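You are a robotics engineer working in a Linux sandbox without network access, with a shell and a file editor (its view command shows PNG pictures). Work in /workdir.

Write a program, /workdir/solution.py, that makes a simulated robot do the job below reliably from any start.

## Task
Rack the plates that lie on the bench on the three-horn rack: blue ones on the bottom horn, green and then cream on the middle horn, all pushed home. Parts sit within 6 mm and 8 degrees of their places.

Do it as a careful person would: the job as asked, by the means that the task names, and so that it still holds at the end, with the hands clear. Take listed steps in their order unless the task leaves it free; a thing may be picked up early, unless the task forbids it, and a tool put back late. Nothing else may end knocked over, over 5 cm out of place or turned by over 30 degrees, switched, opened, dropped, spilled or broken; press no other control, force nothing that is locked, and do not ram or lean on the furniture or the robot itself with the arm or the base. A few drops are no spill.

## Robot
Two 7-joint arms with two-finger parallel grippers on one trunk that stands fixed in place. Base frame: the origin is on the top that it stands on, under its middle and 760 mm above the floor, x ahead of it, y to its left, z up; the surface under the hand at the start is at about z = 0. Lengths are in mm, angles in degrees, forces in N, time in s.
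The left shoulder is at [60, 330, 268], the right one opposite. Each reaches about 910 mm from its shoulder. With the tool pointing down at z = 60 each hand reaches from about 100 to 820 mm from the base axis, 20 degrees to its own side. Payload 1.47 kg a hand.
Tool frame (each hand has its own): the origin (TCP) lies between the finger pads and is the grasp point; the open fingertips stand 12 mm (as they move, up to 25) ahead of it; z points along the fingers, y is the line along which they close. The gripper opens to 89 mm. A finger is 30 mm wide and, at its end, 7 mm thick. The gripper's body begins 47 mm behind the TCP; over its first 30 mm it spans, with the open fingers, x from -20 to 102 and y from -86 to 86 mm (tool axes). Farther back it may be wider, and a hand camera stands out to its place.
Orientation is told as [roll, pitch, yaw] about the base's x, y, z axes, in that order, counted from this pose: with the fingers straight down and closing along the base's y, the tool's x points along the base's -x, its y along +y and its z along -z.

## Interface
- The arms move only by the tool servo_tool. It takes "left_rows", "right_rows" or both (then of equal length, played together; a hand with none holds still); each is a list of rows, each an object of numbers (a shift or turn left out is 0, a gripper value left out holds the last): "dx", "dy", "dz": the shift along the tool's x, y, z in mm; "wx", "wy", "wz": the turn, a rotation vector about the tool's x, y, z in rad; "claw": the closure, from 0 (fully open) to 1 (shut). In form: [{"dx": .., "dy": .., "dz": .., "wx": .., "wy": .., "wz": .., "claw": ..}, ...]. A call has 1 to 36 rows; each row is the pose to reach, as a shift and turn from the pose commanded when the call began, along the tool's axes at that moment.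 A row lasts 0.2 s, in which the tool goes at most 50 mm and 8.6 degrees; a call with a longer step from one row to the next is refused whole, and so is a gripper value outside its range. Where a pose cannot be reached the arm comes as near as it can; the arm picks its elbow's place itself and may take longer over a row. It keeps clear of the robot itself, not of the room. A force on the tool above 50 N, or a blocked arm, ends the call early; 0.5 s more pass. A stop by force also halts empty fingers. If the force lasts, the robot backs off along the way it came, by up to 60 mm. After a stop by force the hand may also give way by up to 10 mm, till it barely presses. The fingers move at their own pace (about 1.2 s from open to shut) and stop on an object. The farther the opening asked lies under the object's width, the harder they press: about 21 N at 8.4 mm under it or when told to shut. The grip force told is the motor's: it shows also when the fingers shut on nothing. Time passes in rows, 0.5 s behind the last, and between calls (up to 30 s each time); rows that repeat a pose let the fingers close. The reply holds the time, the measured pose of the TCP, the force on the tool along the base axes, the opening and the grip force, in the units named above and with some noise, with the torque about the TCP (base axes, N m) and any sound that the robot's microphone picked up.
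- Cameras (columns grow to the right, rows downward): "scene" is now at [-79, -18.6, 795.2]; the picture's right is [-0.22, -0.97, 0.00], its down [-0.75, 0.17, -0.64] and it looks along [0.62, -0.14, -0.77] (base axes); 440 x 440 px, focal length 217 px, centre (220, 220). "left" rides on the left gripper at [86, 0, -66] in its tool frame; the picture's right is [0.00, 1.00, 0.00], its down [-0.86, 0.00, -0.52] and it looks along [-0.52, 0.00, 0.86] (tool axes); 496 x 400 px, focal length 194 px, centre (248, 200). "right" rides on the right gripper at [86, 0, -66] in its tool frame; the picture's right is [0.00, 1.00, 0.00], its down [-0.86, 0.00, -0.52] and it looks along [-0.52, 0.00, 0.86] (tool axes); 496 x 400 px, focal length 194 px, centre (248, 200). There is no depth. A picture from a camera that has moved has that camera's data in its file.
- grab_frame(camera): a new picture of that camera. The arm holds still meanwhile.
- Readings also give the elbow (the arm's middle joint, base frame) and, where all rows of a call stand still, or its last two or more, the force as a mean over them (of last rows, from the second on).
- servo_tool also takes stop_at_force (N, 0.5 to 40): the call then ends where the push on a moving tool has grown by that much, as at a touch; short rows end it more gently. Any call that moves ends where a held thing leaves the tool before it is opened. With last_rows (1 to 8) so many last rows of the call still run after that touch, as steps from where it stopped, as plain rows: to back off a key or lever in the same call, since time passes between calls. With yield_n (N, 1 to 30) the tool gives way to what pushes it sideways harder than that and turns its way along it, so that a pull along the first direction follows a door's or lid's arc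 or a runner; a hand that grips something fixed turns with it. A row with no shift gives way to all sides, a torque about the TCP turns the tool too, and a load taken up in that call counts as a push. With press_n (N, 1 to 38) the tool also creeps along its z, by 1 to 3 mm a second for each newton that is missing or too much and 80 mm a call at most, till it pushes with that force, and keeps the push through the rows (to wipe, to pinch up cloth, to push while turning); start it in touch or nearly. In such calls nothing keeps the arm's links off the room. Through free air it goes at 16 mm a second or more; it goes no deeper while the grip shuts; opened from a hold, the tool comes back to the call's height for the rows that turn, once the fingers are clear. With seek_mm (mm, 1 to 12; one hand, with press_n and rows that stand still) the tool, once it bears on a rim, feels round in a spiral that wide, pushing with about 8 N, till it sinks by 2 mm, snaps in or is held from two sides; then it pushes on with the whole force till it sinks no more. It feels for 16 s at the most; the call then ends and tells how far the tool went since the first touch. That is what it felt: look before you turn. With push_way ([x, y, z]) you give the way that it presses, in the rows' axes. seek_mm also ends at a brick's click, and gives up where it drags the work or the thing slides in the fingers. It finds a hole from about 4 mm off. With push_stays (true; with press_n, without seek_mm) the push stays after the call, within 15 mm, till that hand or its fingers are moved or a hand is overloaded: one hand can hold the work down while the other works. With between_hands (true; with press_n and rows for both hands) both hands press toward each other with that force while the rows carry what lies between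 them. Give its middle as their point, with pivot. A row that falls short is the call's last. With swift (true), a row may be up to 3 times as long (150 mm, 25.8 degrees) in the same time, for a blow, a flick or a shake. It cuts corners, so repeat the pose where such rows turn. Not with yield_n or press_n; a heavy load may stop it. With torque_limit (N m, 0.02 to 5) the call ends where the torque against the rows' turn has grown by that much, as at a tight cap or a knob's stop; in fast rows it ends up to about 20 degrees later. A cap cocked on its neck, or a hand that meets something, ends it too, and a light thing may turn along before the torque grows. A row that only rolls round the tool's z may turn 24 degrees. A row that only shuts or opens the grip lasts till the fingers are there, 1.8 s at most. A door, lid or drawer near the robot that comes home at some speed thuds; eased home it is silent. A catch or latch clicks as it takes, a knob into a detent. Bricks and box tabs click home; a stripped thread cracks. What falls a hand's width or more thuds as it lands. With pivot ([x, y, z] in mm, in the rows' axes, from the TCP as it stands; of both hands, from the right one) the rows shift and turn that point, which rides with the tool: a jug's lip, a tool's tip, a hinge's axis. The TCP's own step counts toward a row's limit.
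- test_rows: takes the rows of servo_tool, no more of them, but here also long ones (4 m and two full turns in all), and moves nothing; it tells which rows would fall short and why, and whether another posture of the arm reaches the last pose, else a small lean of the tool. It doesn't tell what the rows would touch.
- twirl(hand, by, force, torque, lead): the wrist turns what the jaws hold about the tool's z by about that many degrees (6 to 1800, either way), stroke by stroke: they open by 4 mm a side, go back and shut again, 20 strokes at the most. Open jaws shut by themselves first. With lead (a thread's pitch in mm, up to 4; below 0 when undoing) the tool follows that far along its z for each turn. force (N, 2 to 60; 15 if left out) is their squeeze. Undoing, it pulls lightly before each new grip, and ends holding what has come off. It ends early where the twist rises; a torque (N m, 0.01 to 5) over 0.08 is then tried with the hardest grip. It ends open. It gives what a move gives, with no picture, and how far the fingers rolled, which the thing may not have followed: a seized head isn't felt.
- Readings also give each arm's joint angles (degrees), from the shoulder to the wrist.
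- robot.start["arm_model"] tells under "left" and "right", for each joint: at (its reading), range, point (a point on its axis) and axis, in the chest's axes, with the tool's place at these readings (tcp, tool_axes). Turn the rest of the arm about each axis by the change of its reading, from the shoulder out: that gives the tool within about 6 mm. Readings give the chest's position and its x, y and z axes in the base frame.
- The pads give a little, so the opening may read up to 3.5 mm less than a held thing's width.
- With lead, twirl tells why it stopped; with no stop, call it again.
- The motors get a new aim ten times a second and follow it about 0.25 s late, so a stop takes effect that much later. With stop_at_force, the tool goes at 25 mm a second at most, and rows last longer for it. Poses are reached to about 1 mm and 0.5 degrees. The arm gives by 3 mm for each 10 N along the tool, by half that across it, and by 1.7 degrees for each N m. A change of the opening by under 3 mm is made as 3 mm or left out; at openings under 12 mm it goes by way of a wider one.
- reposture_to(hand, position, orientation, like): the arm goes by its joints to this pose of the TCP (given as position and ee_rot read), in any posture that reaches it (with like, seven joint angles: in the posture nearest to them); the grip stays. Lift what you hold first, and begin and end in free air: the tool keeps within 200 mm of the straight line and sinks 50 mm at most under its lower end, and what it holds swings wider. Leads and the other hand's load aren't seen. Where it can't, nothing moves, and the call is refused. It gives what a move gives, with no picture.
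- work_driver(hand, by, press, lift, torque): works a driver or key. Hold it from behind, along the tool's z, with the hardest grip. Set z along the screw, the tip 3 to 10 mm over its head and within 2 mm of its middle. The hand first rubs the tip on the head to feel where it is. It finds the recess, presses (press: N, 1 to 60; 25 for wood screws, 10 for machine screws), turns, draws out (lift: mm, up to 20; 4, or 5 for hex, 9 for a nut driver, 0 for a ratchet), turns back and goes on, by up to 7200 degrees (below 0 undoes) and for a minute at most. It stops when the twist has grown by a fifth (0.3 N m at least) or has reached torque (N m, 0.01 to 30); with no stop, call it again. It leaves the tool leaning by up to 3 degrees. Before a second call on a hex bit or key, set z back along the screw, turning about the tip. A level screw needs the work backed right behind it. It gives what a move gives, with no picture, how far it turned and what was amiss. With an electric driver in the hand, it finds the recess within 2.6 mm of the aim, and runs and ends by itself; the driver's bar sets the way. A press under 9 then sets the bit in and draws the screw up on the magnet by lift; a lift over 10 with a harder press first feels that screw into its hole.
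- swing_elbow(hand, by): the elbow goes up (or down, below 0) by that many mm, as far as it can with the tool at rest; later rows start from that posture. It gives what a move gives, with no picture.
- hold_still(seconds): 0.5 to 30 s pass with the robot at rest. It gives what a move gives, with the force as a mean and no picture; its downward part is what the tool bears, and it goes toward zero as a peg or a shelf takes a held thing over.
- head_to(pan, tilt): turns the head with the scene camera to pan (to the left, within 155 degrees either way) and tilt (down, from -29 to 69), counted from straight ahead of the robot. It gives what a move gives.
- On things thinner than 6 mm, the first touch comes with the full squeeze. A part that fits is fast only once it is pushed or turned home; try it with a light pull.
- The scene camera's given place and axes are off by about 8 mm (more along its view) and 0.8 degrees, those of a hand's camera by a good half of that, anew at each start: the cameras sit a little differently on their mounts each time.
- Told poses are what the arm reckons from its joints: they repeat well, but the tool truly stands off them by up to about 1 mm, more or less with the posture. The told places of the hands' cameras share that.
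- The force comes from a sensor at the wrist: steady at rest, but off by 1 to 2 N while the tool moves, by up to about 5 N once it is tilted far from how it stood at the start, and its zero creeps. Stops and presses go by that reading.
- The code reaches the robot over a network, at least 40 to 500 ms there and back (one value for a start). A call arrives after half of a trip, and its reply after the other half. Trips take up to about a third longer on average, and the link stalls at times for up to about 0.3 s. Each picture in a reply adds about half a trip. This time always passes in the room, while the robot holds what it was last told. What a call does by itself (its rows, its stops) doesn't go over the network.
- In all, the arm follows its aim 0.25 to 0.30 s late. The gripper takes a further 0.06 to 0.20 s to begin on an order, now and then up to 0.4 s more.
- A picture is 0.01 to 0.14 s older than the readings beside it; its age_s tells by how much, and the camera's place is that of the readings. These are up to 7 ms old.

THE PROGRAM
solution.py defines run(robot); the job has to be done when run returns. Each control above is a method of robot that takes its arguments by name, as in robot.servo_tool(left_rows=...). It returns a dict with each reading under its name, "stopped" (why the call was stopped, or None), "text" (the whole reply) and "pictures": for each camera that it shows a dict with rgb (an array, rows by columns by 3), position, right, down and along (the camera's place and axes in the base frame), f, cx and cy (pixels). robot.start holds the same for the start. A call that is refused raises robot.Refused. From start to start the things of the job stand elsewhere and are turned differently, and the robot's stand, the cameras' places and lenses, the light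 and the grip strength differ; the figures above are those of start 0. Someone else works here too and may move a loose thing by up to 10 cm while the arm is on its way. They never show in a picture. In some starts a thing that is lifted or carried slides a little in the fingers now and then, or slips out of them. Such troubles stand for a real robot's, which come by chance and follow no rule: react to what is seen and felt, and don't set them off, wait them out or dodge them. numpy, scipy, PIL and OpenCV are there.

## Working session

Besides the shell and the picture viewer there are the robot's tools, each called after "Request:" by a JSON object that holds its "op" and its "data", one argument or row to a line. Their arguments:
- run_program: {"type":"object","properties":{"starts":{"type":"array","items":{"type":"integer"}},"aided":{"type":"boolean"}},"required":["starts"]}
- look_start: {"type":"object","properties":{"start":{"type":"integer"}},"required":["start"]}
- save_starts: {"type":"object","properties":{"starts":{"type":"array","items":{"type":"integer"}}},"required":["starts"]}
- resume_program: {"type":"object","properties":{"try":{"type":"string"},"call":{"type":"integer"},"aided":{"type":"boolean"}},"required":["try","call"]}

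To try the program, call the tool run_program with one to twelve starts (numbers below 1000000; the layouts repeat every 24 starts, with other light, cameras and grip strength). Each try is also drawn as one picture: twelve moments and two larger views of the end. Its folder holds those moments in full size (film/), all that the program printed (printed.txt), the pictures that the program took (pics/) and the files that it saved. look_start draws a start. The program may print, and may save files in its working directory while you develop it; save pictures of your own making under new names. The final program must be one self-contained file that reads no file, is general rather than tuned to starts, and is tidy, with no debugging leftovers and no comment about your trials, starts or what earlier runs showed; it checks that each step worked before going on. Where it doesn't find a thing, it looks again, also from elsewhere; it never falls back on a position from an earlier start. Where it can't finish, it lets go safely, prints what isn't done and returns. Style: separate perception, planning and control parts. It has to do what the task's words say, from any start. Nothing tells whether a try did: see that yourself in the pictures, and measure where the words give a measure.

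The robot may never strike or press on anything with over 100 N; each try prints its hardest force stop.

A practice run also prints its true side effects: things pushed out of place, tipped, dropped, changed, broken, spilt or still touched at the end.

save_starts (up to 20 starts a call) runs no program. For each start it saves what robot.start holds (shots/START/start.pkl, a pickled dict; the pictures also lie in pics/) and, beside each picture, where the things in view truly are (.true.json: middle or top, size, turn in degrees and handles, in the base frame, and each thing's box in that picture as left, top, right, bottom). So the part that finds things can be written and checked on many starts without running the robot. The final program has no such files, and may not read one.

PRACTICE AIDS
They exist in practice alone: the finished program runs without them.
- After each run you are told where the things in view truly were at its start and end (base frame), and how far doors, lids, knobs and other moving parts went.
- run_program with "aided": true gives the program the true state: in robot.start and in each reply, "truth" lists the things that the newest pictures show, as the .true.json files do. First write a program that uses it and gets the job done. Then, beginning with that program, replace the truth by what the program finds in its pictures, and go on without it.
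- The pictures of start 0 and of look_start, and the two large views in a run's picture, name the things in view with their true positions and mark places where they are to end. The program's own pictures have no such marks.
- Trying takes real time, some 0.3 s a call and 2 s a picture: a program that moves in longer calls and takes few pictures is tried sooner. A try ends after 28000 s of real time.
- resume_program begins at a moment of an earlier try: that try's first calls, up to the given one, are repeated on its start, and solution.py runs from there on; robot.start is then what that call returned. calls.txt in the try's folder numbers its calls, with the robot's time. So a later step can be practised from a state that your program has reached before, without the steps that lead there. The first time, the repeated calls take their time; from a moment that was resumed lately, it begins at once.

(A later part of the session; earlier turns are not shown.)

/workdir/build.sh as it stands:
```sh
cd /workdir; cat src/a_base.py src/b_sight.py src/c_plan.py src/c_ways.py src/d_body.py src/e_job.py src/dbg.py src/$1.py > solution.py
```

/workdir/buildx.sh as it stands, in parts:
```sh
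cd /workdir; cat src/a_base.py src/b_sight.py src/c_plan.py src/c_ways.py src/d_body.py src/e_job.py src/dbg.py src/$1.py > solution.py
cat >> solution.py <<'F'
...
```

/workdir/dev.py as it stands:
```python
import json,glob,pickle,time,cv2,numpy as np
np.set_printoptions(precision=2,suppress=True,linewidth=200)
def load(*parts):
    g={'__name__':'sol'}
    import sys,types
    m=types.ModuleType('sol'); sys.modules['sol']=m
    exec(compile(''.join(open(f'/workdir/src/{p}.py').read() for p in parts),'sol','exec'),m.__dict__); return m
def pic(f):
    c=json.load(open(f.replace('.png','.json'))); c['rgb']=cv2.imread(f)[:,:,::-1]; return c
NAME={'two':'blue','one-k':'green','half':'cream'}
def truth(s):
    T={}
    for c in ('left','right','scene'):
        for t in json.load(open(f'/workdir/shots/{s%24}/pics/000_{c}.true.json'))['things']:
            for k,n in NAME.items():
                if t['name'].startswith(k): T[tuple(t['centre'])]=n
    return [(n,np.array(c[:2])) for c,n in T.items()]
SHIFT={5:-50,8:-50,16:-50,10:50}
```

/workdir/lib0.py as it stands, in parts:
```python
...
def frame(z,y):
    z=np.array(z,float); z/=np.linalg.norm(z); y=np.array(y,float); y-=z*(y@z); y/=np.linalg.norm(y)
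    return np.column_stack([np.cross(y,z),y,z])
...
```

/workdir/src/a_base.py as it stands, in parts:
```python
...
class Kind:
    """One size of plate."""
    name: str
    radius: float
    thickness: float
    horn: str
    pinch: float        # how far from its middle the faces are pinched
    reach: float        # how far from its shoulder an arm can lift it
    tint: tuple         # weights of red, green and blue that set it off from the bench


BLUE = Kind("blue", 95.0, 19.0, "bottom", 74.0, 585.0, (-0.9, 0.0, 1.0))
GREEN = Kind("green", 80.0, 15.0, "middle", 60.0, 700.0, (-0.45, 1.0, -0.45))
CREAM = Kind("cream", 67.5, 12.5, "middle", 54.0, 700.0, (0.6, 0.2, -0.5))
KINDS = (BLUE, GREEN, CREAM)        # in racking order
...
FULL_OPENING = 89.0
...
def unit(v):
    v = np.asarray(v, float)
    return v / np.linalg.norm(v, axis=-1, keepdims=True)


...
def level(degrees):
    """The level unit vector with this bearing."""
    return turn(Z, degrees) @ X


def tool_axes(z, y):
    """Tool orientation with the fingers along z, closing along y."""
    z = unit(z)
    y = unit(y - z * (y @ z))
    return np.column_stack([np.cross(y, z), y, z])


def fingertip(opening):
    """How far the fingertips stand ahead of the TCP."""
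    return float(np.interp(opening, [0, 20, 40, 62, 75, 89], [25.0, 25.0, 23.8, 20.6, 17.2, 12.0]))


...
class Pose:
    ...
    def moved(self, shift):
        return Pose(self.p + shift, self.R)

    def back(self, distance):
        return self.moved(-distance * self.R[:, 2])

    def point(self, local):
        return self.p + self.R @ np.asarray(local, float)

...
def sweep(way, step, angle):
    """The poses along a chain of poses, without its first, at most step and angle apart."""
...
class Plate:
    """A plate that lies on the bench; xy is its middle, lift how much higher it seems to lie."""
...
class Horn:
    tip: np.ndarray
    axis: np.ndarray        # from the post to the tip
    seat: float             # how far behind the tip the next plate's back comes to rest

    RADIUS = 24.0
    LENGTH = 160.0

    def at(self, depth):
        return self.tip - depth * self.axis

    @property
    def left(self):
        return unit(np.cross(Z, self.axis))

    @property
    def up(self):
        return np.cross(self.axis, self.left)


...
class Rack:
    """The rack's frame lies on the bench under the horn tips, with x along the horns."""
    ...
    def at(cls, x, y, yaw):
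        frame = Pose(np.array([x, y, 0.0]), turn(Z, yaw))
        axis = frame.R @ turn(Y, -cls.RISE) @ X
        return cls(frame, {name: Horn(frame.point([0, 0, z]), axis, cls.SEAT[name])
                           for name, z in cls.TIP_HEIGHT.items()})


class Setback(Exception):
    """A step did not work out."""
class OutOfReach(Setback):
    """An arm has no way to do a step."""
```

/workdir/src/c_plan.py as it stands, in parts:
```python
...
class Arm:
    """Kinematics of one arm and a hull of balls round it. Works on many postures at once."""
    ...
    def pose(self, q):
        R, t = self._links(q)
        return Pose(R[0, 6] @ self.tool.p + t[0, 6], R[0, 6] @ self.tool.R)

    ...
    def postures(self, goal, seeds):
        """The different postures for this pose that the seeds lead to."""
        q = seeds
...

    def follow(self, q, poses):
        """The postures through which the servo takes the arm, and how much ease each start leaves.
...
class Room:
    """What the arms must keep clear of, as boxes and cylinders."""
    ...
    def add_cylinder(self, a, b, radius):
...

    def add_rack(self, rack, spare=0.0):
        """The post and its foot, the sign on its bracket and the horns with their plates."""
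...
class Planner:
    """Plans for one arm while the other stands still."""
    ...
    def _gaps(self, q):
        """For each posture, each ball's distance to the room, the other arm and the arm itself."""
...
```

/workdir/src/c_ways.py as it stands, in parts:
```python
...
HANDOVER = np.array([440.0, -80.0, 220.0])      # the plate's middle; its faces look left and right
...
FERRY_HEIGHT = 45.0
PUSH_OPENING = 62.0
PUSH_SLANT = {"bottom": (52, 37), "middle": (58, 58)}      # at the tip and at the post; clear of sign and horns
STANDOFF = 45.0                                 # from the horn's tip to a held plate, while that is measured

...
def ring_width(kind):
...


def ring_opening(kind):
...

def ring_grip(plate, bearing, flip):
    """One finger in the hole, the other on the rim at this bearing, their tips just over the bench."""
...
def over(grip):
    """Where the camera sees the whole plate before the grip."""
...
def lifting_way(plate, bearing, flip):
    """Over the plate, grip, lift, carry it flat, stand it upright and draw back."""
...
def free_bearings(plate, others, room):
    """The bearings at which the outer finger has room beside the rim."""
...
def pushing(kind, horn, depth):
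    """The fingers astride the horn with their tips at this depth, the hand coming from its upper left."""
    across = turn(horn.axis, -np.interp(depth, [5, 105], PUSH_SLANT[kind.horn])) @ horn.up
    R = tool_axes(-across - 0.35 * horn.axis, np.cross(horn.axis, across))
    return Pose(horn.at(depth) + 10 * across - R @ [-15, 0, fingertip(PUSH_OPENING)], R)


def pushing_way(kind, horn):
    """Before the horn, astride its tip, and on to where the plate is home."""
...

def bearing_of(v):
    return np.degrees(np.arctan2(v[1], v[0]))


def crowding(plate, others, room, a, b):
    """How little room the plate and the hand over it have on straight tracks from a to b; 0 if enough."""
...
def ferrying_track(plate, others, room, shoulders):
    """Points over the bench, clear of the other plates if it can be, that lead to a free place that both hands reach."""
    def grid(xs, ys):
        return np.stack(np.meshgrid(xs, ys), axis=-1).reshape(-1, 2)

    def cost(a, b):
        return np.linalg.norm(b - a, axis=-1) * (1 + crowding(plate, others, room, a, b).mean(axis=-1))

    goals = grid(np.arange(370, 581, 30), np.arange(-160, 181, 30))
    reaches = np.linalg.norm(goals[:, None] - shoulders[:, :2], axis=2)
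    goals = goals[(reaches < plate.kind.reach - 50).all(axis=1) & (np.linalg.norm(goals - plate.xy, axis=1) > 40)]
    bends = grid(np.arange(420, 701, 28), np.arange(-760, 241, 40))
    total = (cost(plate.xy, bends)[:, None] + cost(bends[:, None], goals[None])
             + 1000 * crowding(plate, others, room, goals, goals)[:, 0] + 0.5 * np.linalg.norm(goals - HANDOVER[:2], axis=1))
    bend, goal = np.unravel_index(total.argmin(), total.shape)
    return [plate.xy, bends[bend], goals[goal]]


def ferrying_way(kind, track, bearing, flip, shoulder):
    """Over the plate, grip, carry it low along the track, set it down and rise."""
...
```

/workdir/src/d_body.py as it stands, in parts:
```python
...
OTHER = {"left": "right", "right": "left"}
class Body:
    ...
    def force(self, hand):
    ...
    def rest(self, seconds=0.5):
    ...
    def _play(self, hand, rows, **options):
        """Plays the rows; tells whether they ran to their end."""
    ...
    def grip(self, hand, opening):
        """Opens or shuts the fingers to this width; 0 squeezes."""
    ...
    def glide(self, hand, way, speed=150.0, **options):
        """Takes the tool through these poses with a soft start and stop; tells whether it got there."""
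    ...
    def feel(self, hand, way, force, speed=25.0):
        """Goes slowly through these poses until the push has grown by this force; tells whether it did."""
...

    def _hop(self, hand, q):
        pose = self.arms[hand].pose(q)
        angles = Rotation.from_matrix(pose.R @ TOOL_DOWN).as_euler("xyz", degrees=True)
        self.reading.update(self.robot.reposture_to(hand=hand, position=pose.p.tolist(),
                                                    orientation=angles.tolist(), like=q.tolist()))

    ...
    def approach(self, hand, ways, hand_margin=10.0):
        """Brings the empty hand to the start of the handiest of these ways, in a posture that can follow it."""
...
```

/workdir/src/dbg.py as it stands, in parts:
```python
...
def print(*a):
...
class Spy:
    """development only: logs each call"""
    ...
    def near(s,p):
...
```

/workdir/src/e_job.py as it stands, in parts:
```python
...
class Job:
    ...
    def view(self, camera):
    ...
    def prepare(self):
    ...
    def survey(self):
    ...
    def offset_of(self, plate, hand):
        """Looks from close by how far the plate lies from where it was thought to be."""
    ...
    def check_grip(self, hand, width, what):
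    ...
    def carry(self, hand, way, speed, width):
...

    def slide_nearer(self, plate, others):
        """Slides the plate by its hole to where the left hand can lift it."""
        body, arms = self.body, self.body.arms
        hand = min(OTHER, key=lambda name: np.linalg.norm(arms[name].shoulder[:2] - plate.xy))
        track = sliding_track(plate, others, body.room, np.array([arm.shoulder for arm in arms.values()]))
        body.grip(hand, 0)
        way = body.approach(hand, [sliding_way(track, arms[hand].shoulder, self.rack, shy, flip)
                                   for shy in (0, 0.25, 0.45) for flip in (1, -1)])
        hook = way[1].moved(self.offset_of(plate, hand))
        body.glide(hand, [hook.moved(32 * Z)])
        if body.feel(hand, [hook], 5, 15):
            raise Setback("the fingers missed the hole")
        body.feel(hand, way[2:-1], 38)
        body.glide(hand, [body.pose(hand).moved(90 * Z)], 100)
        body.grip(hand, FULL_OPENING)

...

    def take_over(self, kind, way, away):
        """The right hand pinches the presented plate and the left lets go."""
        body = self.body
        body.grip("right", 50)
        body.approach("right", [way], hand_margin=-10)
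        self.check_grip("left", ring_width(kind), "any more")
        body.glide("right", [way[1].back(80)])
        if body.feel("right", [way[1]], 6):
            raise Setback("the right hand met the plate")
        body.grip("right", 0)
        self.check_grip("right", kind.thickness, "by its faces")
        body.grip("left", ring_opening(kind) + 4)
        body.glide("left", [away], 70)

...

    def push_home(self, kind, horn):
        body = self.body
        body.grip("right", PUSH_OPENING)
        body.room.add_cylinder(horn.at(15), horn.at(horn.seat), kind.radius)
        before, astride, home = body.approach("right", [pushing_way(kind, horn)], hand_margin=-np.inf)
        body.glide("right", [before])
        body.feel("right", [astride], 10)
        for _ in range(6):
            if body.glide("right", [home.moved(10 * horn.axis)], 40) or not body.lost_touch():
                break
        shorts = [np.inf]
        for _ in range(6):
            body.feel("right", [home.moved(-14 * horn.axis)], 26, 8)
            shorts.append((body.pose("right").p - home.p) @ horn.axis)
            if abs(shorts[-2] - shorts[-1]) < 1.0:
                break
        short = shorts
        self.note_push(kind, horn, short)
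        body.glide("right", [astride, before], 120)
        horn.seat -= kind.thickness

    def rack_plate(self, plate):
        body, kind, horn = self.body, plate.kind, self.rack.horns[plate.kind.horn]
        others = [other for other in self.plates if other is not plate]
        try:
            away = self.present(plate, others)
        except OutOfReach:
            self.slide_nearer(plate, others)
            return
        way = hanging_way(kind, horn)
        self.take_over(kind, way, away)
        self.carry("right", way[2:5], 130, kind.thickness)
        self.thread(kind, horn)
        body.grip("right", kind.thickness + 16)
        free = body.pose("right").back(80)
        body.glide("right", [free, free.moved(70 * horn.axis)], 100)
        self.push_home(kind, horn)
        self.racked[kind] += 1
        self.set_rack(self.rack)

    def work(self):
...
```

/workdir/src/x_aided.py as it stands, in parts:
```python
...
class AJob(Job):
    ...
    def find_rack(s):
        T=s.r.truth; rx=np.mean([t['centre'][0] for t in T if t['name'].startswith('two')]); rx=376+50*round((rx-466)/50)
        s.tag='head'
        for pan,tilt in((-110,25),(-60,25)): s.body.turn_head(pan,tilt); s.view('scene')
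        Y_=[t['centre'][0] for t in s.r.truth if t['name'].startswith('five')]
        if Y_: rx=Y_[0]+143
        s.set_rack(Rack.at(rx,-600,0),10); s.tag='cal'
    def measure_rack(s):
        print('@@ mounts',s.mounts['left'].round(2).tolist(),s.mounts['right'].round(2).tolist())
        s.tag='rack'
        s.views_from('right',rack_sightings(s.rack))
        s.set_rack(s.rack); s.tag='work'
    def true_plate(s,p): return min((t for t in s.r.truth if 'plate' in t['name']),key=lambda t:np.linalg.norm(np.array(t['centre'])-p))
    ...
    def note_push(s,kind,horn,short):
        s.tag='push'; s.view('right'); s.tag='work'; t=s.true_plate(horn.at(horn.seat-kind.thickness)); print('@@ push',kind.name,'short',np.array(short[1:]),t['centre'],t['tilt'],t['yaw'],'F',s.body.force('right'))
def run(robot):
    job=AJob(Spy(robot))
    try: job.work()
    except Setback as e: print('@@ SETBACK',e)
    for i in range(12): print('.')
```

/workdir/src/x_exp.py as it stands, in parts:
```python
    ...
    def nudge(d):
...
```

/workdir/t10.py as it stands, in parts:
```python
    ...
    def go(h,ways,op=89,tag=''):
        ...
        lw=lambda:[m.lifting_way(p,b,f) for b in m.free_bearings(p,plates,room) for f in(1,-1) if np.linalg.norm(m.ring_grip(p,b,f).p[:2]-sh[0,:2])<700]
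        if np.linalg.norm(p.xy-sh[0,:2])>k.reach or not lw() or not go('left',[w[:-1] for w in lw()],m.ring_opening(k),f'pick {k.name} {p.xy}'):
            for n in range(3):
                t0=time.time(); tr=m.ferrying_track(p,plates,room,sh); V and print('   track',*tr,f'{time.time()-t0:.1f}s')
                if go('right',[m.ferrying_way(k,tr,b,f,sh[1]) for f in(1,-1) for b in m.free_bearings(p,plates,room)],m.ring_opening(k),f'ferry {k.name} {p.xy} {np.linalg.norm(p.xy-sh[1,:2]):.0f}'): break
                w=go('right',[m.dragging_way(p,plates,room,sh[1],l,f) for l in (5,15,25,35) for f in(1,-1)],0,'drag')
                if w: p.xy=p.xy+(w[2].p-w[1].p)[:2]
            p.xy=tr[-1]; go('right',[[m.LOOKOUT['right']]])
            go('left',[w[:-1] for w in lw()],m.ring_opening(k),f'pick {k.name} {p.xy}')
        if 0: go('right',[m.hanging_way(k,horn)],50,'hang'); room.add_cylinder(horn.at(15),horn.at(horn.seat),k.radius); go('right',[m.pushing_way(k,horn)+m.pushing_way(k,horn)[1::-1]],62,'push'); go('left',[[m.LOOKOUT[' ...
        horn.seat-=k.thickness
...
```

```bash
cd /workdir && cat > t11.py <<'E'
from dev import *
m=load('a_base','b_sight','c_plan','c_ways')
import sys
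Q=lambda q:np.round(q).astype(int).tolist()
s=int(sys.argv[1])
st=pickle.load(open(f'shots/{s}/start.pkl','rb')); A={h:m.Arm(st,h) for h in('left','right')}
rack=m.Rack.at(376+SHIFT.get(s,0),-600,0); rng=np.random.default_rng(0)
ql=np.array([33, -13, -16, 102, -7, 78, 18.])
def diag(way,op,room):
    P=m.Planner(A['right'],room,A['left'],ql,op,rng,10); arm=A['right']
    toward = way[0].p - arm.shoulder
    upright = np.array([np.degrees(np.arctan2(toward[1], toward[0])), 0, 0, 90, 0, 60, 0])
    q=arm.postures(way[0],np.clip(upright + rng.uniform(-1, 1, (200, 7)) * [50, 40, 70, 50, 150, 70, 170],arm.low,arm.high))
    if not len(q): return 'noIK'
    q=q[(np.abs(q[:,2])<100)&(q[:,5]>0)]
    if not len(q): return 'noIK'
    poses=[way[0]]+m.sweep(way,35,9); tr,ease=arm.follow(q,poses); g=P._gaps(tr.reshape(-1,7)).reshape(*tr.shape[:2],-1)
    L=g[:,:,:21].min(axis=(1,2)); H=g[:,:,21:-4].min(axis=(1,2)); sc=np.min([L-14,H-10,ease-14],axis=0); i=sc.argmax()
    k,b=np.unravel_index(g[i,:,:21].argmin(),g[i,:,:21].shape); k2,b2=np.unravel_index(g[i,:,21:-4].argmin(),g[i,:,21:-4].shape)
    return f'{sc[i]:.0f} links {L[i]:.0f} (ball {b} at {Q(poses[k].p)}) hand {H[i]:.0f} (ball {b2} at {Q(poses[k2].p)}) ease {ease[i]:.0f} q {Q(q[i])}'
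if __name__=='__main__':
  sh=np.array([A[h].shoulder for h in A])
  for k,xy,tr in [(m.BLUE,(460,-251),[(450,-150),(440,-70)]),(m.BLUE,(475,-482),[(476,-320),(440,-70)]),(m.CREAM,(468,-677),[(540,-640),(490,-130)])]:
    if k is m.CREAM: rack.horns['bottom'].seat-=57; rack.horns['middle'].seat-=85
    room=m.Room(); room.add_rack(rack)
    for b in range(0,360,60):
        for f in(1,-1):
            w=m.ferrying_way(k,[np.array(p,float) for p in [xy]+tr],b,f,sh[1]); print(k.name,xy,b,f,diag(w,m.ring_opening(k),room),'| pick',diag(w[1:3],m.ring_opening(k),room)[:4])
E
python3 t11.py 0
```

```text
blue (460, -251) 0 1 25 links 40 (ball 7 at [518, -258, 51]) hand 35 (ball 6 at [493, -47, 19]) ease 52 q [-27, 5, 34, 126, -3, 50, -81] | pick 25 l
blue (460, -251) 0 -1 25 links 41 (ball 7 at [518, -251, 64]) hand 35 (ball 6 at [493, -47, 19]) ease 51 q [-23, 7, 37, 124, -6, 51, 108] | pick 25 l
blue (460, -251) 60 1 25 links 44 (ball 7 at [502, -208, 84]) hand 35 (ball 6 at [447, -12, 19]) ease 44 q [-32, 8, 47, 124, -7, 51, -130] | pick 25 l
blue (460, -251) 60 -1 25 links 61 (ball 16 at [489, -201, 19]) hand 35 (ball 6 at [447, -12, 19]) ease 41 q [65, -3, -45, 133, -2, 49, 52] | pick 25 l
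blue (460, -251) 120 1 14 links 38 (ball 5 at [394, -35, 19]) hand 35 (ball 6 at [394, -35, 19]) ease 28 q [113, 28, -97, 132, 33, 56, 144] | pick 22 l
blue (460, -251) 120 -1 20 links 35 (ball 16 at [431, -201, 19]) hand 35 (ball 6 at [394, -35, 19]) ease 34 q [54, -17, -35, 145, -13, 49, -2] | pick 23 l
blue (460, -251) 180 1 8 links 22 (ball 11 at [387, -93, 64]) hand 22 (ball 2 at [402, -251, 64]) ease 32 q [-57, -44, 69, 143, 46, 65, 72] | pick 7 li
blue (460, -251) 180 -1 9 links 27 (ball 16 at [402, -251, 19]) hand 21 (ball 3 at [402, -281, 149]) ease 23 q [-56, -37, 61, 147, 37, 59, -112] | pick -11 
blue (460, -251) 240 1 -14 links -0 (ball 16 at [431, -301, 19]) hand -3 (ball 6 at [405, -286, 149]) ease 34 q [-63, -43, 66, 145, 44, 64, 2] | pick -4 l
blue (460, -251) 240 -1 -18 links -4 (ball 5 at [433, -128, 19]) hand 23 (ball 5 at [431, -301, 64]) ease -1 q [-83, -44, 77, 136, 48, 66, 175] | pick -14 
blue (460, -251) 300 1 10 links 24 (ball 16 at [489, -301, 19]) hand 35 (ball 6 at [489, -301, 19]) ease 42 q [-4, -6, 6, 138, 1, 48, -29] | pick 12 l
blue (460, -251) 300 -1 6 links 20 (ball 16 at [489, -301, 19]) hand 35 (ball 6 at [486, -105, 19]) ease 48 q [-94, -39, 91, 124, 44, 64, 123] | pick 16 l
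blue (475, -482) 0 1 25 links 52 (ball 16 at [533, -512, 149]) hand 35 (ball 6 at [474, -23, 19]) ease 39 q [36, 24, -62, 115, 25, 56, -129] | pick 25 l
blue (475, -482) 0 -1 25 links 54 (ball 16 at [533, -482, 19]) hand 35 (ball 6 at [474, -23, 19]) ease 40 q [50, 23, -70, 119, 26, 56, 57] | pick 25 l
blue (475, -482) 60 1 -5 links 9 (ball 9 at [530, -447, 149]) hand 35 (ball 6 at [504, -432, 19]) ease 11 q [-13, 8, -1, 121, 0, 51, -164] | pick 7 li
blue (475, -482) 60 -1 9 links 23 (ball 16 at [504, -432, 19]) hand 35 (ball 6 at [416, -17, 19]) ease 40 q [-101, -28, 84, 131, 34, 57, -8] | pick 14 l
blue (475, -482) 120 1 -24 links -10 (ball 16 at [446, -432, 19]) hand -6 (ball 2 at [440, -373, 64]) ease 32 q [8, -3, -20, 134, -1, 49, 139] | pick -23 
blue (475, -482) 120 -1 -23 links -9 (ball 17 at [446, -432, 19]) hand 12 (ball 5 at [420, -447, 149]) ease 32 q [2, -12, -19, 143, -5, 48, -44] | pick -23 
blue (475, -482) 180 1 -29 links -15 (ball 17 at [417, -482, 19]) hand -19 (ball 6 at [420, -398, 64]) ease 30 q [-23, -11, 4, 143, 1, 48, 70] | pick -22 
blue (475, -482) 180 -1 -29 links -14 (ball 17 at [417, -482, 19]) hand -19 (ball 5 at [420, -398, 64]) ease 30 q [-31, -7, 4, 138, 1, 48, -118] | pick -22 
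blue (475, -482) 240 1 -12 links 15 (ball 16 at [446, -532, 19]) hand -2 (ball 6 at [427, -521, 116]) ease 37 q [-114, -42, 79, 134, 47, 65, -33] | pick 6 li
blue (475, -482) 240 -1 -11 links 18 (ball 16 at [446, -532, 19]) hand -1 (ball 2 at [459, -439, 64]) ease 19 q [-130, -35, 94, 122, 40, 61, 153] | pick 1 li
blue (475, -482) 300 1 11 links 25 (ball 5 at [498, -76, 64]) hand 35 (ball 6 at [498, -76, 19]) ease 54 q [49, 43, -88, 120, 48, 67, -92] | pick 25 l
blue (475, -482) 300 -1 20 links 52 (ball 16 at [530, -517, 149]) hand 30 (ball 2 at [504, -532, 64]) ease 45 q [39, 28, -68, 114, 30, 58, 107] | pick 20 l
cream (468, -677) 0 1 -17 links -3 (ball 15 at [512, -707, 154]) hand 40 (ball 6 at [508, -90, 24]) ease 7 q [11, 55, -76, 90, 54, 79, -161] | pick -7 l
cream (468, -677) 0 -1 -21 links -7 (ball 5 at [508, -90, 114]) hand 38 (ball 2 at [512, -677, 24]) ease 12 q [-155, -60, 94, 99, 61, 82, 18] | pick 6 li
cream (468, -677) 60 1 -9 links 5 (ball 15 at [510, -650, 122]) hand 14 (ball 2 at [490, -639, 69]) ease 32 q [22, 51, -77, 99, 51, 75, 143] | pick 4 li
cream (468, -677) 60 -1 -43 links -29 (ball 16 at [464, -624, 154]) hand 40 (ball 6 at [464, -94, 24]) ease 16 q [-146, -46, 95, 113, 50, 71, -40] | pick 14 l
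cream (468, -677) 120 1 -36 links -22 (ball 16 at [465, -627, 122]) hand 19 (ball 6 at [446, -639, 69]) ease 45 q [33, 50, -86, 112, 53, 73, 79] | pick 0 li
cream (468, -677) 120 -1 -61 links -47 (ball 16 at [420, -654, 154]) hand 1 (ball 5 at [426, -650, 122]) ease 40 q [12, 13, -56, 120, 14, 53, -82] | pick 0 li
cream (468, -677) 180 1 -56 links -42 (ball 16 at [424, -647, 154]) hand 12 (ball 4 at [424, -662, 89]) ease -1 q [-163, -107, 58, 114, 94, 125, 0] | pick -8 l
cream (468, -677) 180 -1 -65 links -51 (ball 15 at [424, -692, 89]) hand 20 (ball 1 at [424, -677, 69]) ease 20 q [-4, 20, -46, 111, 18, 56, -148] | pick -39 
cream (468, -677) 240 1 -56 links -42 (ball 16 at [420, -700, 154]) hand 33 (ball 6 at [446, -715, 24]) ease 49 q [21, 60, -90, 108, 61, 81, -55] | pick -37 
cream (468, -677) 240 -1 -35 links -21 (ball 15 at [465, -727, 122]) hand 23 (ball 2 at [472, -704, 69]) ease 6 q [-169, -75, 84, 92, 75, 95, 127] | pick -13 
cream (468, -677) 300 1 -47 links -33 (ball 15 at [471, -727, 122]) hand 33 (ball 6 at [490, -715, 24]) ease 48 q [-2, 33, -52, 98, 29, 63, -93] | pick -30 
cream (468, -677) 300 -1 -15 links -1 (ball 15 at [510, -704, 122]) hand 33 (ball 5 at [490, -715, 24]) ease 6 q [-167, -60, 99, 90, 60, 82, 78] | pick -10 
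```

```bash
cd /workdir && python3 - <<'E'
s=open('src/c_ways.py').read()
i=s.index('    goals = grid(np.arange(370')
s=s[:i]+'''    goals = grid(np.arange(440, 591, 25), np.arange(-160, 181, 30))
    reaches = np.linalg.norm(goals[:, None] - shoulders[:, :2], axis=2)
    goals = goals[(reaches < [plate.kind.reach - 25, 640]).all(axis=1) & (np.linalg.norm(goals - plate.xy, axis=1) > 40)]
    bends = grid(np.arange(440, 701, 35), np.arange(-760, 241, 50))
    total = (cost(plate.xy, bends)[:, None] + cost(bends[:, None], goals[None])
             + 1000 * crowding(plate, others, room, goals, goals)[:, 0] + 0.5 * np.linalg.norm(goals - HANDOVER[:2], axis=1))
    bend, goal = np.unravel_index(total.argmin(), total.shape)
    return [plate.xy, bends[bend], goals[goal]]


def wrist_side(xy, shoulder, rack):
    """Where the wrist likes to be beside this spot: toward the shoulder if it is far, away from the horns if near."""
    inward = shoulder - [*xy, shoulder[2]]
    far = np.clip((np.linalg.norm(inward) - 640) / 150, 0, 1)
    near_horns = np.clip((300 - np.linalg.norm(xy - rack.frame.p[:2])) / 120, 0, 1)
    return far * unit(inward) + near_horns * rack.frame.R @ [0.8, 0.6, 0]


def ferrying_way(kind, track, bearing, flip, shoulder, rack):
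    """Over the plate, grip, carry it low along the track, set it down and rise."""
    bearings = np.unwrap([bearing_of(xy - shoulder[:2]) for xy in track], period=360)
    grips = [ring_grip(Plate(kind, xy), bearing + turned, flip) for xy, turned in zip(track, bearings - bearings[0])]
    hover = over(grips[0]).moved(45 * wrist_side(track[0], shoulder, rack))
    return [hover, grips[0].moved(32 * Z), grips[0], *(grip.moved(FERRY_HEIGHT * Z) for grip in grips),
            grips[-1], grips[-1].moved(90 * Z)]


def dragging_way(plate, others, room, shoulder, rack, lean, flip):
    """Over the plate, the shut fingers down into its hole, draw it to a handier spot and rise.

    The fingers rise a little while they draw, since they would wedge the plate against the bench otherwise."""
    side = wrist_side(plate.xy, shoulder, rack)
    side = unit(side + 0.1 * level(bearing_of(shoulder[:2] - plate.xy)))
    swerves = np.arange(-75, 76, 15)
    goals = np.array([plate.xy + 70 * level(bearing_of(side) + swerve)[:2] for swerve in swerves])
    goal = goals[np.argmin(crowding(plate, others, room, plate.xy, goals).mean(axis=1) + np.abs(swerves) / 100)]
    R = tool_axes(-np.tan(np.radians(lean)) * side - Z, flip * side)
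    hook = Pose(np.array([*plate.xy, 2.5 + 7 * abs(R[2, 1])]) - fingertip(0) * R[:, 2], R)
    drawn = hook.moved([*(goal - plate.xy), 5])
    return [over(hook), hook, drawn, drawn.back(70)]
'''
open('src/c_ways.py','w').write(s)
t=open('t10.py').read()
t=t.replace("b,f,sh[1]) for","b,f,sh[1],rack) for").replace("sh[1],l,f)","sh[1],rack,l,f)")
t=t.replace("        if np.linalg.norm(p.xy-sh[0,:2])>k.reach or not lw() or not go('left',[w[:-1] for w in lw()],m.ring_opening(k),f'pick {k.name} {p.xy}'):","        if np.linalg.norm(p.xy-sh[0,:2])>k.reach:")
t=t.replace("            go('left',[w[:-1] for w in lw()],m.ring_opening(k),f'pick {k.name} {p.xy}')\n","")
t=t.replace("                if w: p.xy=p.xy+(w[2].p-w[1].p)[:2]","                if w: p.xy=p.xy+(w[2].p-w[1].p)[:2]; print('   dragged to',p.xy,'lean %.0f'%np.degrees(np.arccos(-w[1].R[2,2])))")
t=t.replace("room.add_cylinder(horn.at(15),horn.at(horn.seat),k.radius); go('right',[m.pushing_way(k,horn)+m.pushing_way(k,horn)[1::-1]],62,'push'); ","")
open('t10.py','w').write(t)
E
(python3 t10.py $(seq 0 11) > /tmp/a.txt & python3 t10.py $(seq 12 23) > /tmp/b.txt; wait); cut -c1-170 /tmp/a.txt /tmp/b.txt | sed 's/\[[-0-9, ]*\] -> \[[-0-9, ]*\]//'
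```

```text
0 ferry cream [ 468. -677.] 536 right NONE 0.9s
   dragged to [ 519.56 -629.65] lean 35
0 ferry cream [ 676. -754.] 748 right NONE 0.8s
   dragged to [ 618.34 -714.31] lean 25
1 ferry cream [ 678. -740.] 742 right NONE 0.8s
   dragged to [ 619.67 -701.3 ] lean 35
2 ferry cream [ 478. -701.] 559 right NONE 0.9s
   dragged to [ 529.54 -653.64] lean 35
3 ferry cream [ 481. -688.] 552 right [12] 3  ease 50 links 18 hand 32 cost 100 1.1s
3 ferry cream [ 684. -719.] 735 right [5] 3  ease 30 links 20 hand 40 cost 94 1.0s
4 ferry cream [ 681. -728.] 737 right [5] 3  ease 29 links 15 hand 40 cost 122 1.1s
6 ferry cream [ 471. -704.] 556 right NONE 1.0s
   dragged to [ 522.54 -656.63] lean 35
6 ferry cream [ 708. -723.] 758 right NONE 0.9s
   dragged to [ 648.16 -686.68] lean 35
7 ferry cream [ 687. -747.] 753 right NONE 0.9s
   dragged to [ 628.72 -708.22] lean 35
8 ferry cream [ 418. -675.] 497 right [22] 4  ease 50 links 18 hand 35 cost 101 1.3s
9 ferry cream [ 675. -741.] 739 right NONE 1.1s
   dragged to [ 616.79 -702.11] lean 25
10 ferry cream [ 529. -696.] 595 right NONE 1.2s
   dragged to [ 580.58 -648.68] lean 25
10 ferry cream [ 745. -736.] 796 right NONE 0.8s
   dragged to [ 684.78 -700.32] lean 35
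11 ferry cream [ 466. -704.] 552 right NONE 1.0s
   dragged to [ 517.54 -656.63] lean 35
12 ferry cream [ 481. -698.] 559 right [12] 3  ease 48 links 15 hand 27 cost 116 1.0s
13 ferry cream [ 679. -739.] 742 right NONE 0.7s
   dragged to [ 620.61 -700.39] lean 25
14 ferry cream [ 489. -709.] 572 right [21] 4  ease 43 links 19 hand 24 cost 98 1.0s
14 ferry cream [ 682. -756.] 754 right NONE 0.7s
   dragged to [ 624.25 -716.45] lean 35
15 ferry cream [ 669. -749.] 739 right NONE 0.8s
   dragged to [ 611.33 -709.32] lean 25
17 ferry cream [ 463. -686.] 538 right NONE 0.9s
   dragged to [ 514.55 -638.64] lean 35
17 ferry cream [ 675. -750.] 745 right NONE 0.9s
   dragged to [ 617.19 -710.52] lean 35
18 ferry cream [ 700. -717.] 748 right NONE 0.9s
   dragged to [ 640.1  -680.79] lean 25
19 ferry cream [ 484. -690.] 556 right [12] 4  ease 49 links 20 hand 31 cost 94 1.2s
20 ferry cream [ 719. -741.] 777 right NONE 0.8s
   dragged to [ 659.6  -703.96] lean 35
21 ferry cream [ 699. -718.] 747 right NONE 1.1s
   dragged to [ 639.17 -681.66] lean 25
22 ferry cream [ 682. -751.] 751 right NONE 1.0s
   dragged to [ 624.03 -711.77] lean 25
```

```bash
cd /workdir && python3 - <<'E'
import re
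s=open('src/a_base.py').read()
s=s.replace('''    horn: str
    pinch''','''    weight: float
    horn: str
    pinch''').replace('19.0, "bottom", 74.0, 585.0','19.0, 19.6, "bottom", 74.0, 590.0').replace('15.0, "middle", 60.0, 700.0','15.0, 9.8, "middle", 60.0, 750.0').replace('12.5, "middle", 54.0, 700.0','12.5, 4.9, "middle", 54.0, 750.0')
s=s.replace('''comes to rest

''','''comes to rest
    count: int = 0          # plates racked on it

''')
s=s.replace('''def tool_axes''','''def bearing_of(v):
    return np.degrees(np.arctan2(v[1], v[0]))


def tool_axes''')
open('src/a_base.py','w').write(s)
s=open('src/c_ways.py').read()
s=s.replace('''def bearing_of(v):
    return np.degrees(np.arctan2(v[1], v[0]))


''','').replace("(reaches < [plate.kind.reach - 25, 640])","(reaches < min(plate.kind.reach - 25, 640))")
s=s.replace("PUSH_OPENING = 62.0\n","PUSH_OPENING = 62.0\nPUSH_POINT = np.array([-15.0, 0.0, fingertip(PUSH_OPENING)])      # between the fingertips' leading corners\n").replace("R @ [-15, 0, fingertip(PUSH_OPENING)]","R @ PUSH_POINT")
open('src/c_ways.py','w').write(s)
s=open('src/c_plan.py').read()
s=s.replace("np.degrees(np.arctan2(toward[1], toward[0]))","bearing_of(toward)")
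open('src/c_plan.py','w').write(s)
s=open('src/d_body.py').read()
s=s.replace('''    def _hop(''','''    def nudge(self, hand, shift):
        """Shifts the tool's aim a little, on top of whatever it presses with, and lets it settle."""
        local = shift @ self.pose(hand).R
        return self._play(hand, [dict(zip(("dx", "dy", "dz"), map(float, share * local))) for share in (0.5, 1, 1, 1)])

    def _hop(''')
open('src/d_body.py','w').write(s)
s=open('src/e_job.py').read()
i=s.index('    def slide_nearer'); j=s.index('    def take_over')
s=s[:i]+'''    def take_by_ring(self, hand, plate, grip):
        """From over the plate: looks where just it lies, grips its ring and returns that offset."""
        body = self.body
        body.grip(hand, ring_opening(plate.kind))
        offset = self.offset_of(plate, hand)
        body.glide(hand, [grip.moved(offset + 32 * Z)])
        if body.feel(hand, [grip.moved(offset)], 5, 15):
            raise Setback("a finger came down on something")
        body.grip(hand, 0)
        self.check_grip(hand, ring_width(plate.kind), "by its ring")
        return offset

    def check_reach(self, hand, plate):
        if np.linalg.norm(plate.xy - self.body.arms[hand].shoulder[:2]) > plate.kind.reach:
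            raise OutOfReach("the plate is too far to be lifted")

    def drag(self, hand, plate, others):
        """Draws the plate a little way by its hole."""
        body = self.body
        body.grip(hand, 0)
        _, hook, drawn, free = body.approach(hand, [
            dragging_way(plate, others, body.room, body.arms[hand].shoulder, self.rack, lean, flip)
            for lean in (5, 15, 25, 35) for flip in (1, -1)])
        offset = self.offset_of(plate, hand)
        body.glide(hand, [hook.moved(offset + 32 * Z)])
        if body.feel(hand, [hook.moved(offset)], 5, 15):
            raise Setback("the fingers missed the hole")
        body.feel(hand, [drawn.moved(offset)], plate.kind.weight + 15, 15)
        body.glide(hand, [body.pose(hand).moved(free.p - drawn.p)], 80)
        body.grip(hand, FULL_OPENING)

    def ferry(self, hand, plate, others):
        """Carries the plate to where the left hand can lift it."""
        body, kind = self.body, plate.kind
        self.check_reach(hand, plate)
        track = ferrying_track(plate, others, body.room, np.array([arm.shoulder for arm in body.arms.values()]))
        _, _, grip, lifted, *carried, down, up = body.approach(hand, [
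            ferrying_way(kind, track, bearing, flip, body.arms[hand].shoulder, self.rack)
            for bearing in free_bearings(plate, others, body.room) for flip in (1, -1)])
        offset = self.take_by_ring(hand, plate, grip)
        self.carry(hand, [lifted.moved(offset)], 80, ring_width(kind))
        self.carry(hand, carried, 150, ring_width(kind))
        body.feel(hand, [down], kind.weight + 6, 20)
        body.grip(hand, ring_opening(kind))
        body.glide(hand, [body.pose(hand).moved(up.p - down.p)], 100)

    def bring_nearer(self, plate, others):
        hand = min(OTHER, key=lambda name: np.linalg.norm(self.body.arms[name].shoulder[:2] - plate.xy))
        try:
            self.ferry(hand, plate, others)
        except OutOfReach:
            self.drag(hand, plate, others)

    def present(self, plate, others):
        """The left hand lifts the plate and stands it upright; returns its way back."""
        body, width = self.body, ring_width(plate.kind)
        self.check_reach("left", plate)
        _, grip, lifted, flat, upright, away = body.approach("left", [
            lifting_way(plate, bearing, flip) for bearing in free_bearings(plate, others, body.room) for flip in (1, -1)])
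        offset = self.take_by_ring("left", plate, grip)
        self.carry("left", [lifted.moved(offset)], 80, width)
        self.carry("left", [flat], 150, width)
        self.carry("left", [upright], 120, width)
        return away

'''+s[j:]
i=s.index('    def push_home'); j=s.index('    def rack_plate')
s=s[:i]+'''    def push_home(self, kind, horn):
        """Pushes the plate along the horn, at the last in small steps.

        The first plate on a horn goes on until it bears, which tells where the others belong."""
        body = self.body
        body.grip("right", PUSH_OPENING)
        body.room.add_cylinder(horn.at(15), horn.at(horn.seat), kind.radius)
        before, astride, home = body.approach("right", [pushing_way(kind, horn)], hand_margin=-np.inf)
        body.glide("right", [before])
        body.rest()
        idle, goal = body.force("right"), horn.seat - kind.thickness
        play, slack = (0.3 + 0.45 * horn.count, 1.5) if horn.count else (-8.0, 14.0)
        body.feel("right", [astride], 10)
        loads = []
        for _ in range(50):
            depth = (horn.tip - body.pose("right").point(PUSH_POINT)) @ horn.axis
            short = goal - play - depth
            loads.append((body.force("right") - idle) @ horn.axis)
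            if short < 0 or loads[-1] > (0.7 * kind.weight + 8 if short < slack else 38):
                break
            if short > slack + 12 and loads[-1] < 20:
                body.glide("right", [pushing(kind, horn, goal - play - slack - 2)], 40)
            else:
                slackness = 0.25 * max(0.0, 0.5 * kind.weight - loads[-1])
                body.nudge("right", -min(2.0, max(0.4, 0.6 * short) + slackness) * horn.axis)
        self.note_push(kind, horn, (round(goal-depth,2), np.array(loads)))
        body.glide("right", [astride, before], 120)
        if max(loads) < 0.25 * kind.weight:
            raise Setback("the plate is not on the horn")
        horn.seat = goal if horn.count else depth
        horn.count += 1

'''+s[j:]
s=s.replace("self.slide_nearer(plate, others)","self.bring_nearer(plate, others)")
open('src/e_job.py','w').write(s)
s=open('src/x_aided.py').read()
s=s.replace("np.array(short[1:])","short")
s=s.replace("for pan,tilt in((-110,25),(-60,25)):","for pan,tilt in((-60,55),(-60,25)):")
s=s.replace("        s.tag='rack'\n","        s.tag='head2'; s.view('scene'); s.tag='rack'\n")
s=s[:s.index('def run(')]
open('src/x_ajob.py','w').write(s)
open('src/x_aided.py','w').write(s+'''def run(robot):
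    job=AJob(Spy(robot))
    try: job.work()
    except Setback as e: print('@@ SETBACK',e)
    for i in range(12): print('.')
''')
open('src/x_prep.py','w').write(s+'''def run(robot):
    job=AJob(Spy(robot))
    try:
        job.prepare()
        for k in range(2):
            job.survey(); sh=job.body.arms['right'].shoulder[:2]
            p=[p for p in job.plates if p.kind is CREAM and p.xy[1]<-600]
            p=sorted(p,key=lambda p:p.xy[0])[-k]
            o=[q for q in job.plates if q is not p]
            job.drag('right',p,[q for q in o if q.kind is CREAM]); job.view('right'); print('@@ dragged',p.xy,job.true_plate(p.centre)['centre'])
    except (Setback,IndexError) as e: print('@@ SETBACK',e)
    for i in range(12): print('.')
''')
E
sh build.sh x_aided; python3 -c "import solution"
```

```text
(no output)
```

Request:
{"op": "run_program", "data": {
  "starts": [54],
  "aided": true
}}

```text
start 54: the program ran to its end; ended at 1427 s after 789 calls; force stops 0; side effects: none; picture: runs/028_start54/film.png
truly, at the start (base frame, mm): two-kilo weight plate middle [457.0, -33.0, 10.0], turned 86.0 degrees; two-kilo weight plate middle [456.0, -492.0, 10.0], turned 101.0 degrees; two-kilo weight plate middle [464.0, -260.0, 10.0], turned 86.0 degrees; one-kilo weight plate middle [473.0, 195.0, 8.0], turned 60.0 degrees; one-kilo weight plate middle [699.0, 181.0, 8.0], turned 94.0 degrees; one-kilo weight plate middle [681.0, -183.0, 8.0], turned 91.0 degrees; one-kilo weight plate middle [702.0, -531.0, 8.0], turned 91.0 degrees; half-kilo weight plate middle [471.0, -704.0, 6.0], turned 94.0 degrees; half-kilo weight plate middle [680.0, -10.0, 6.0], turned 97.0 degrees; half-kilo weight plate middle [713.0, -355.0, 6.0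], turned 90.0 degrees; half-kilo weight plate middle [708.0, -723.0, 6.0], turned 88.0 degrees; one-and-a-half-kilo weight plate middle [248.0, -600.0, 601.0], turned 95.0 degrees; one-and-a-half-kilo weight plate middle [230.0, -600.0, 600.0], turned 92.0 degrees; five-kilo weight plate middle [234.0, -600.0, 145.0], turned 92.0 degrees
truly, at the end (base frame, mm): two-kilo weight plate middle [256.0, -600.0, 146.0], turned 86.0 degrees; two-kilo weight plate middle [295.0, -600.0, 148.0], turned 93.0 degrees; two-kilo weight plate middle [275.0, -600.0, 147.0], turned 90.0 degrees; one-kilo weight plate middle [243.0, -600.0, 385.0], turned 65.0 degrees; one-kilo weight plate middle [258.0, -600.0, 386.0], turned 87.0 degrees; one-kilo weight plate middle [273.0, -600.0, 387.0], turned 89.0 degrees; half-kilo weight plate middle [314.0, -600.0, 389.0], turned 90.0 degrees; half-kilo weight plate middle [301.0, -600.0, 388.0], turned 88.0 degrees; half-kilo weight plate middle [327.0, -600.0, 390.0], turned 92.0 degrees; one-and-a-half-kilo weight plate middle [248.0, -600.0, 601.0], turned 95.0 degrees; one-and-a-half-kilo weight plate middle [230.0, -600.0, 600.0], turned 92.0 degrees; five-kilo weight plate middle [234.0, -600.0, 145.0], turned 92.0 degrees
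truly, parts that move: check scale tare button slides from 0 (shut) to 2 (open) mm: -0 at the start, -0 to -0 on the way, -0 at the end
 err [0.1 1.9]
@@ hover left green [514.1 -99.9] offset [0.7 0.1] err [-0.2  0.2]
@@ held green [38.1 -0.9 45.4] slip [-0.9  0.1  0.7] tilt 87 yaw 87.0
@@ held green [38.  -0.6 44.8] slip [-0.6  0.4  1.2] tilt 87 yaw 86.0
@@ push green short (np.float64(0.67), array([-0.2,  6.5,  6. ,  6.8,  6.8,  7.3,  6.5])) [258.0, -600.0, 386.0] 87 87.0 F [6.6 2.3 1.9]
@@ hover right green [ 703.8 -529.8] offset [-0.3  0.4] err [1.5 1.6]
@@ hover left green [ 465.  -159.8] offset [0.6 0.2] err [0.7 0.4]
@@ held green [40.1 -1.2 45.1] slip [-1.2  1.7 -0.4] tilt 87 yaw 89.0
@@ held green [39.7 -0.9 45.2] slip [-0.9  1.3 -0.3] tilt 87 yaw 89.0
@@ push green short (np.float64(0.5), array([0.6, 5.7, 6.4, 6.9, 6.4, 7.1, 7.1, 6.9, 7.7])) [273.0, -600.0, 387.0] 87 89.0 F [7.7 2.5 0.2]
@@ hover left cream [680.5  -8.9] offset [0.4 0.1] err [0.8 1.1]
@@ held cream [35.9 -0.9 40.5] slip [-0.9  1.5 -0.2] tilt 87 yaw 66.0
@@ held cream [36.2 -0.6 40.8] slip [-0.6  1.5 -0.7] tilt 87 yaw 66.0
@@ push cream short (np.float64(1.55), array([0. , 3.9, 3.4, 3.2, 4.3, 4.2])) [288.0, -600.0, 388.0] 87 69.0 F [4.6 1.4 1.7]
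@@ hover right cream [ 713.9 -352.8] offset [-0.2 -0. ] err [0.7 2.1]
@@ hover left cream [ 490.2 -130.8] offset [ 0.3 -0.4] err [0.5 0.8]
@@ held cream [34.4 -0.9 40.4] slip [-0.9  0.5  0.9] tilt 87 yaw 88.0
@@ held cream [34.9 -1.1 40.8] slip [-1.1  0.5  0.3] tilt 87 yaw 88.0
@@ push cream short (np.float64(2.19), array([0.3, 3.5, 4.2, 4.5, 3.9])) [301.0, -600.0, 388.0] 87 88.0 F [4.  2.  0.3]
@@ hover right cream [ 472.  -704.3] offset [-0.   0.8] err [0.9 0.5]
@@ hover right cream [ 512.9 -666.4] offset [-0.7  0.3] err [0.2 0.9]
@@ hover left cream [ 465.1 -159.9] offset [ 1.  -0.1] err [0.2 1. ]
@@ held cream [33.2 -0.7 41.3] slip [-0.7 -1.   1.2] tilt 87 yaw 90.0
@@ held cream [33.4 -1.1 41.4] slip [-1.1 -1.   0.9] tilt 87 yaw 90.0
@@ push cream short (np.float64(2.62), array([0.1, 4. , 4. , 3.9, 4.3, 4.7, 4.8, 4.5])) [314.0, -600.0, 389.0] 87 90.0 F [4.6 0.9 1.3]
@@ hover right cream [ 710.3 -723.6] offset [-1.3  0.3] err [ 1.  -0.3]
@@ hover right cream [ 674.8 -702.1] offset [-2.   1.2] err [0.8 1.1]
@@ hover left cream [ 465.6 -160. ] offset [ 0.5 -0.4] err [0.2 0.6]
@@ held cream [35.2 -1.  40.7] slip [-1.   0.8  0.1] tilt 88 yaw 91.0
@@ held cream [35.8 -1.  41. ] slip [-1.   1.  -0.5] tilt 87 yaw 91.0
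@@ push cream short (np.float64(2.97), array([-0.8,  3. ,  3.8,  3.5,  3.5,  3.4,  3.3])) [327.0, -600.0, 390.0] 87 92.0 F [4.  0.3 0.5]
.
.
.
.
.
.
.
.
.
.
.
.
```

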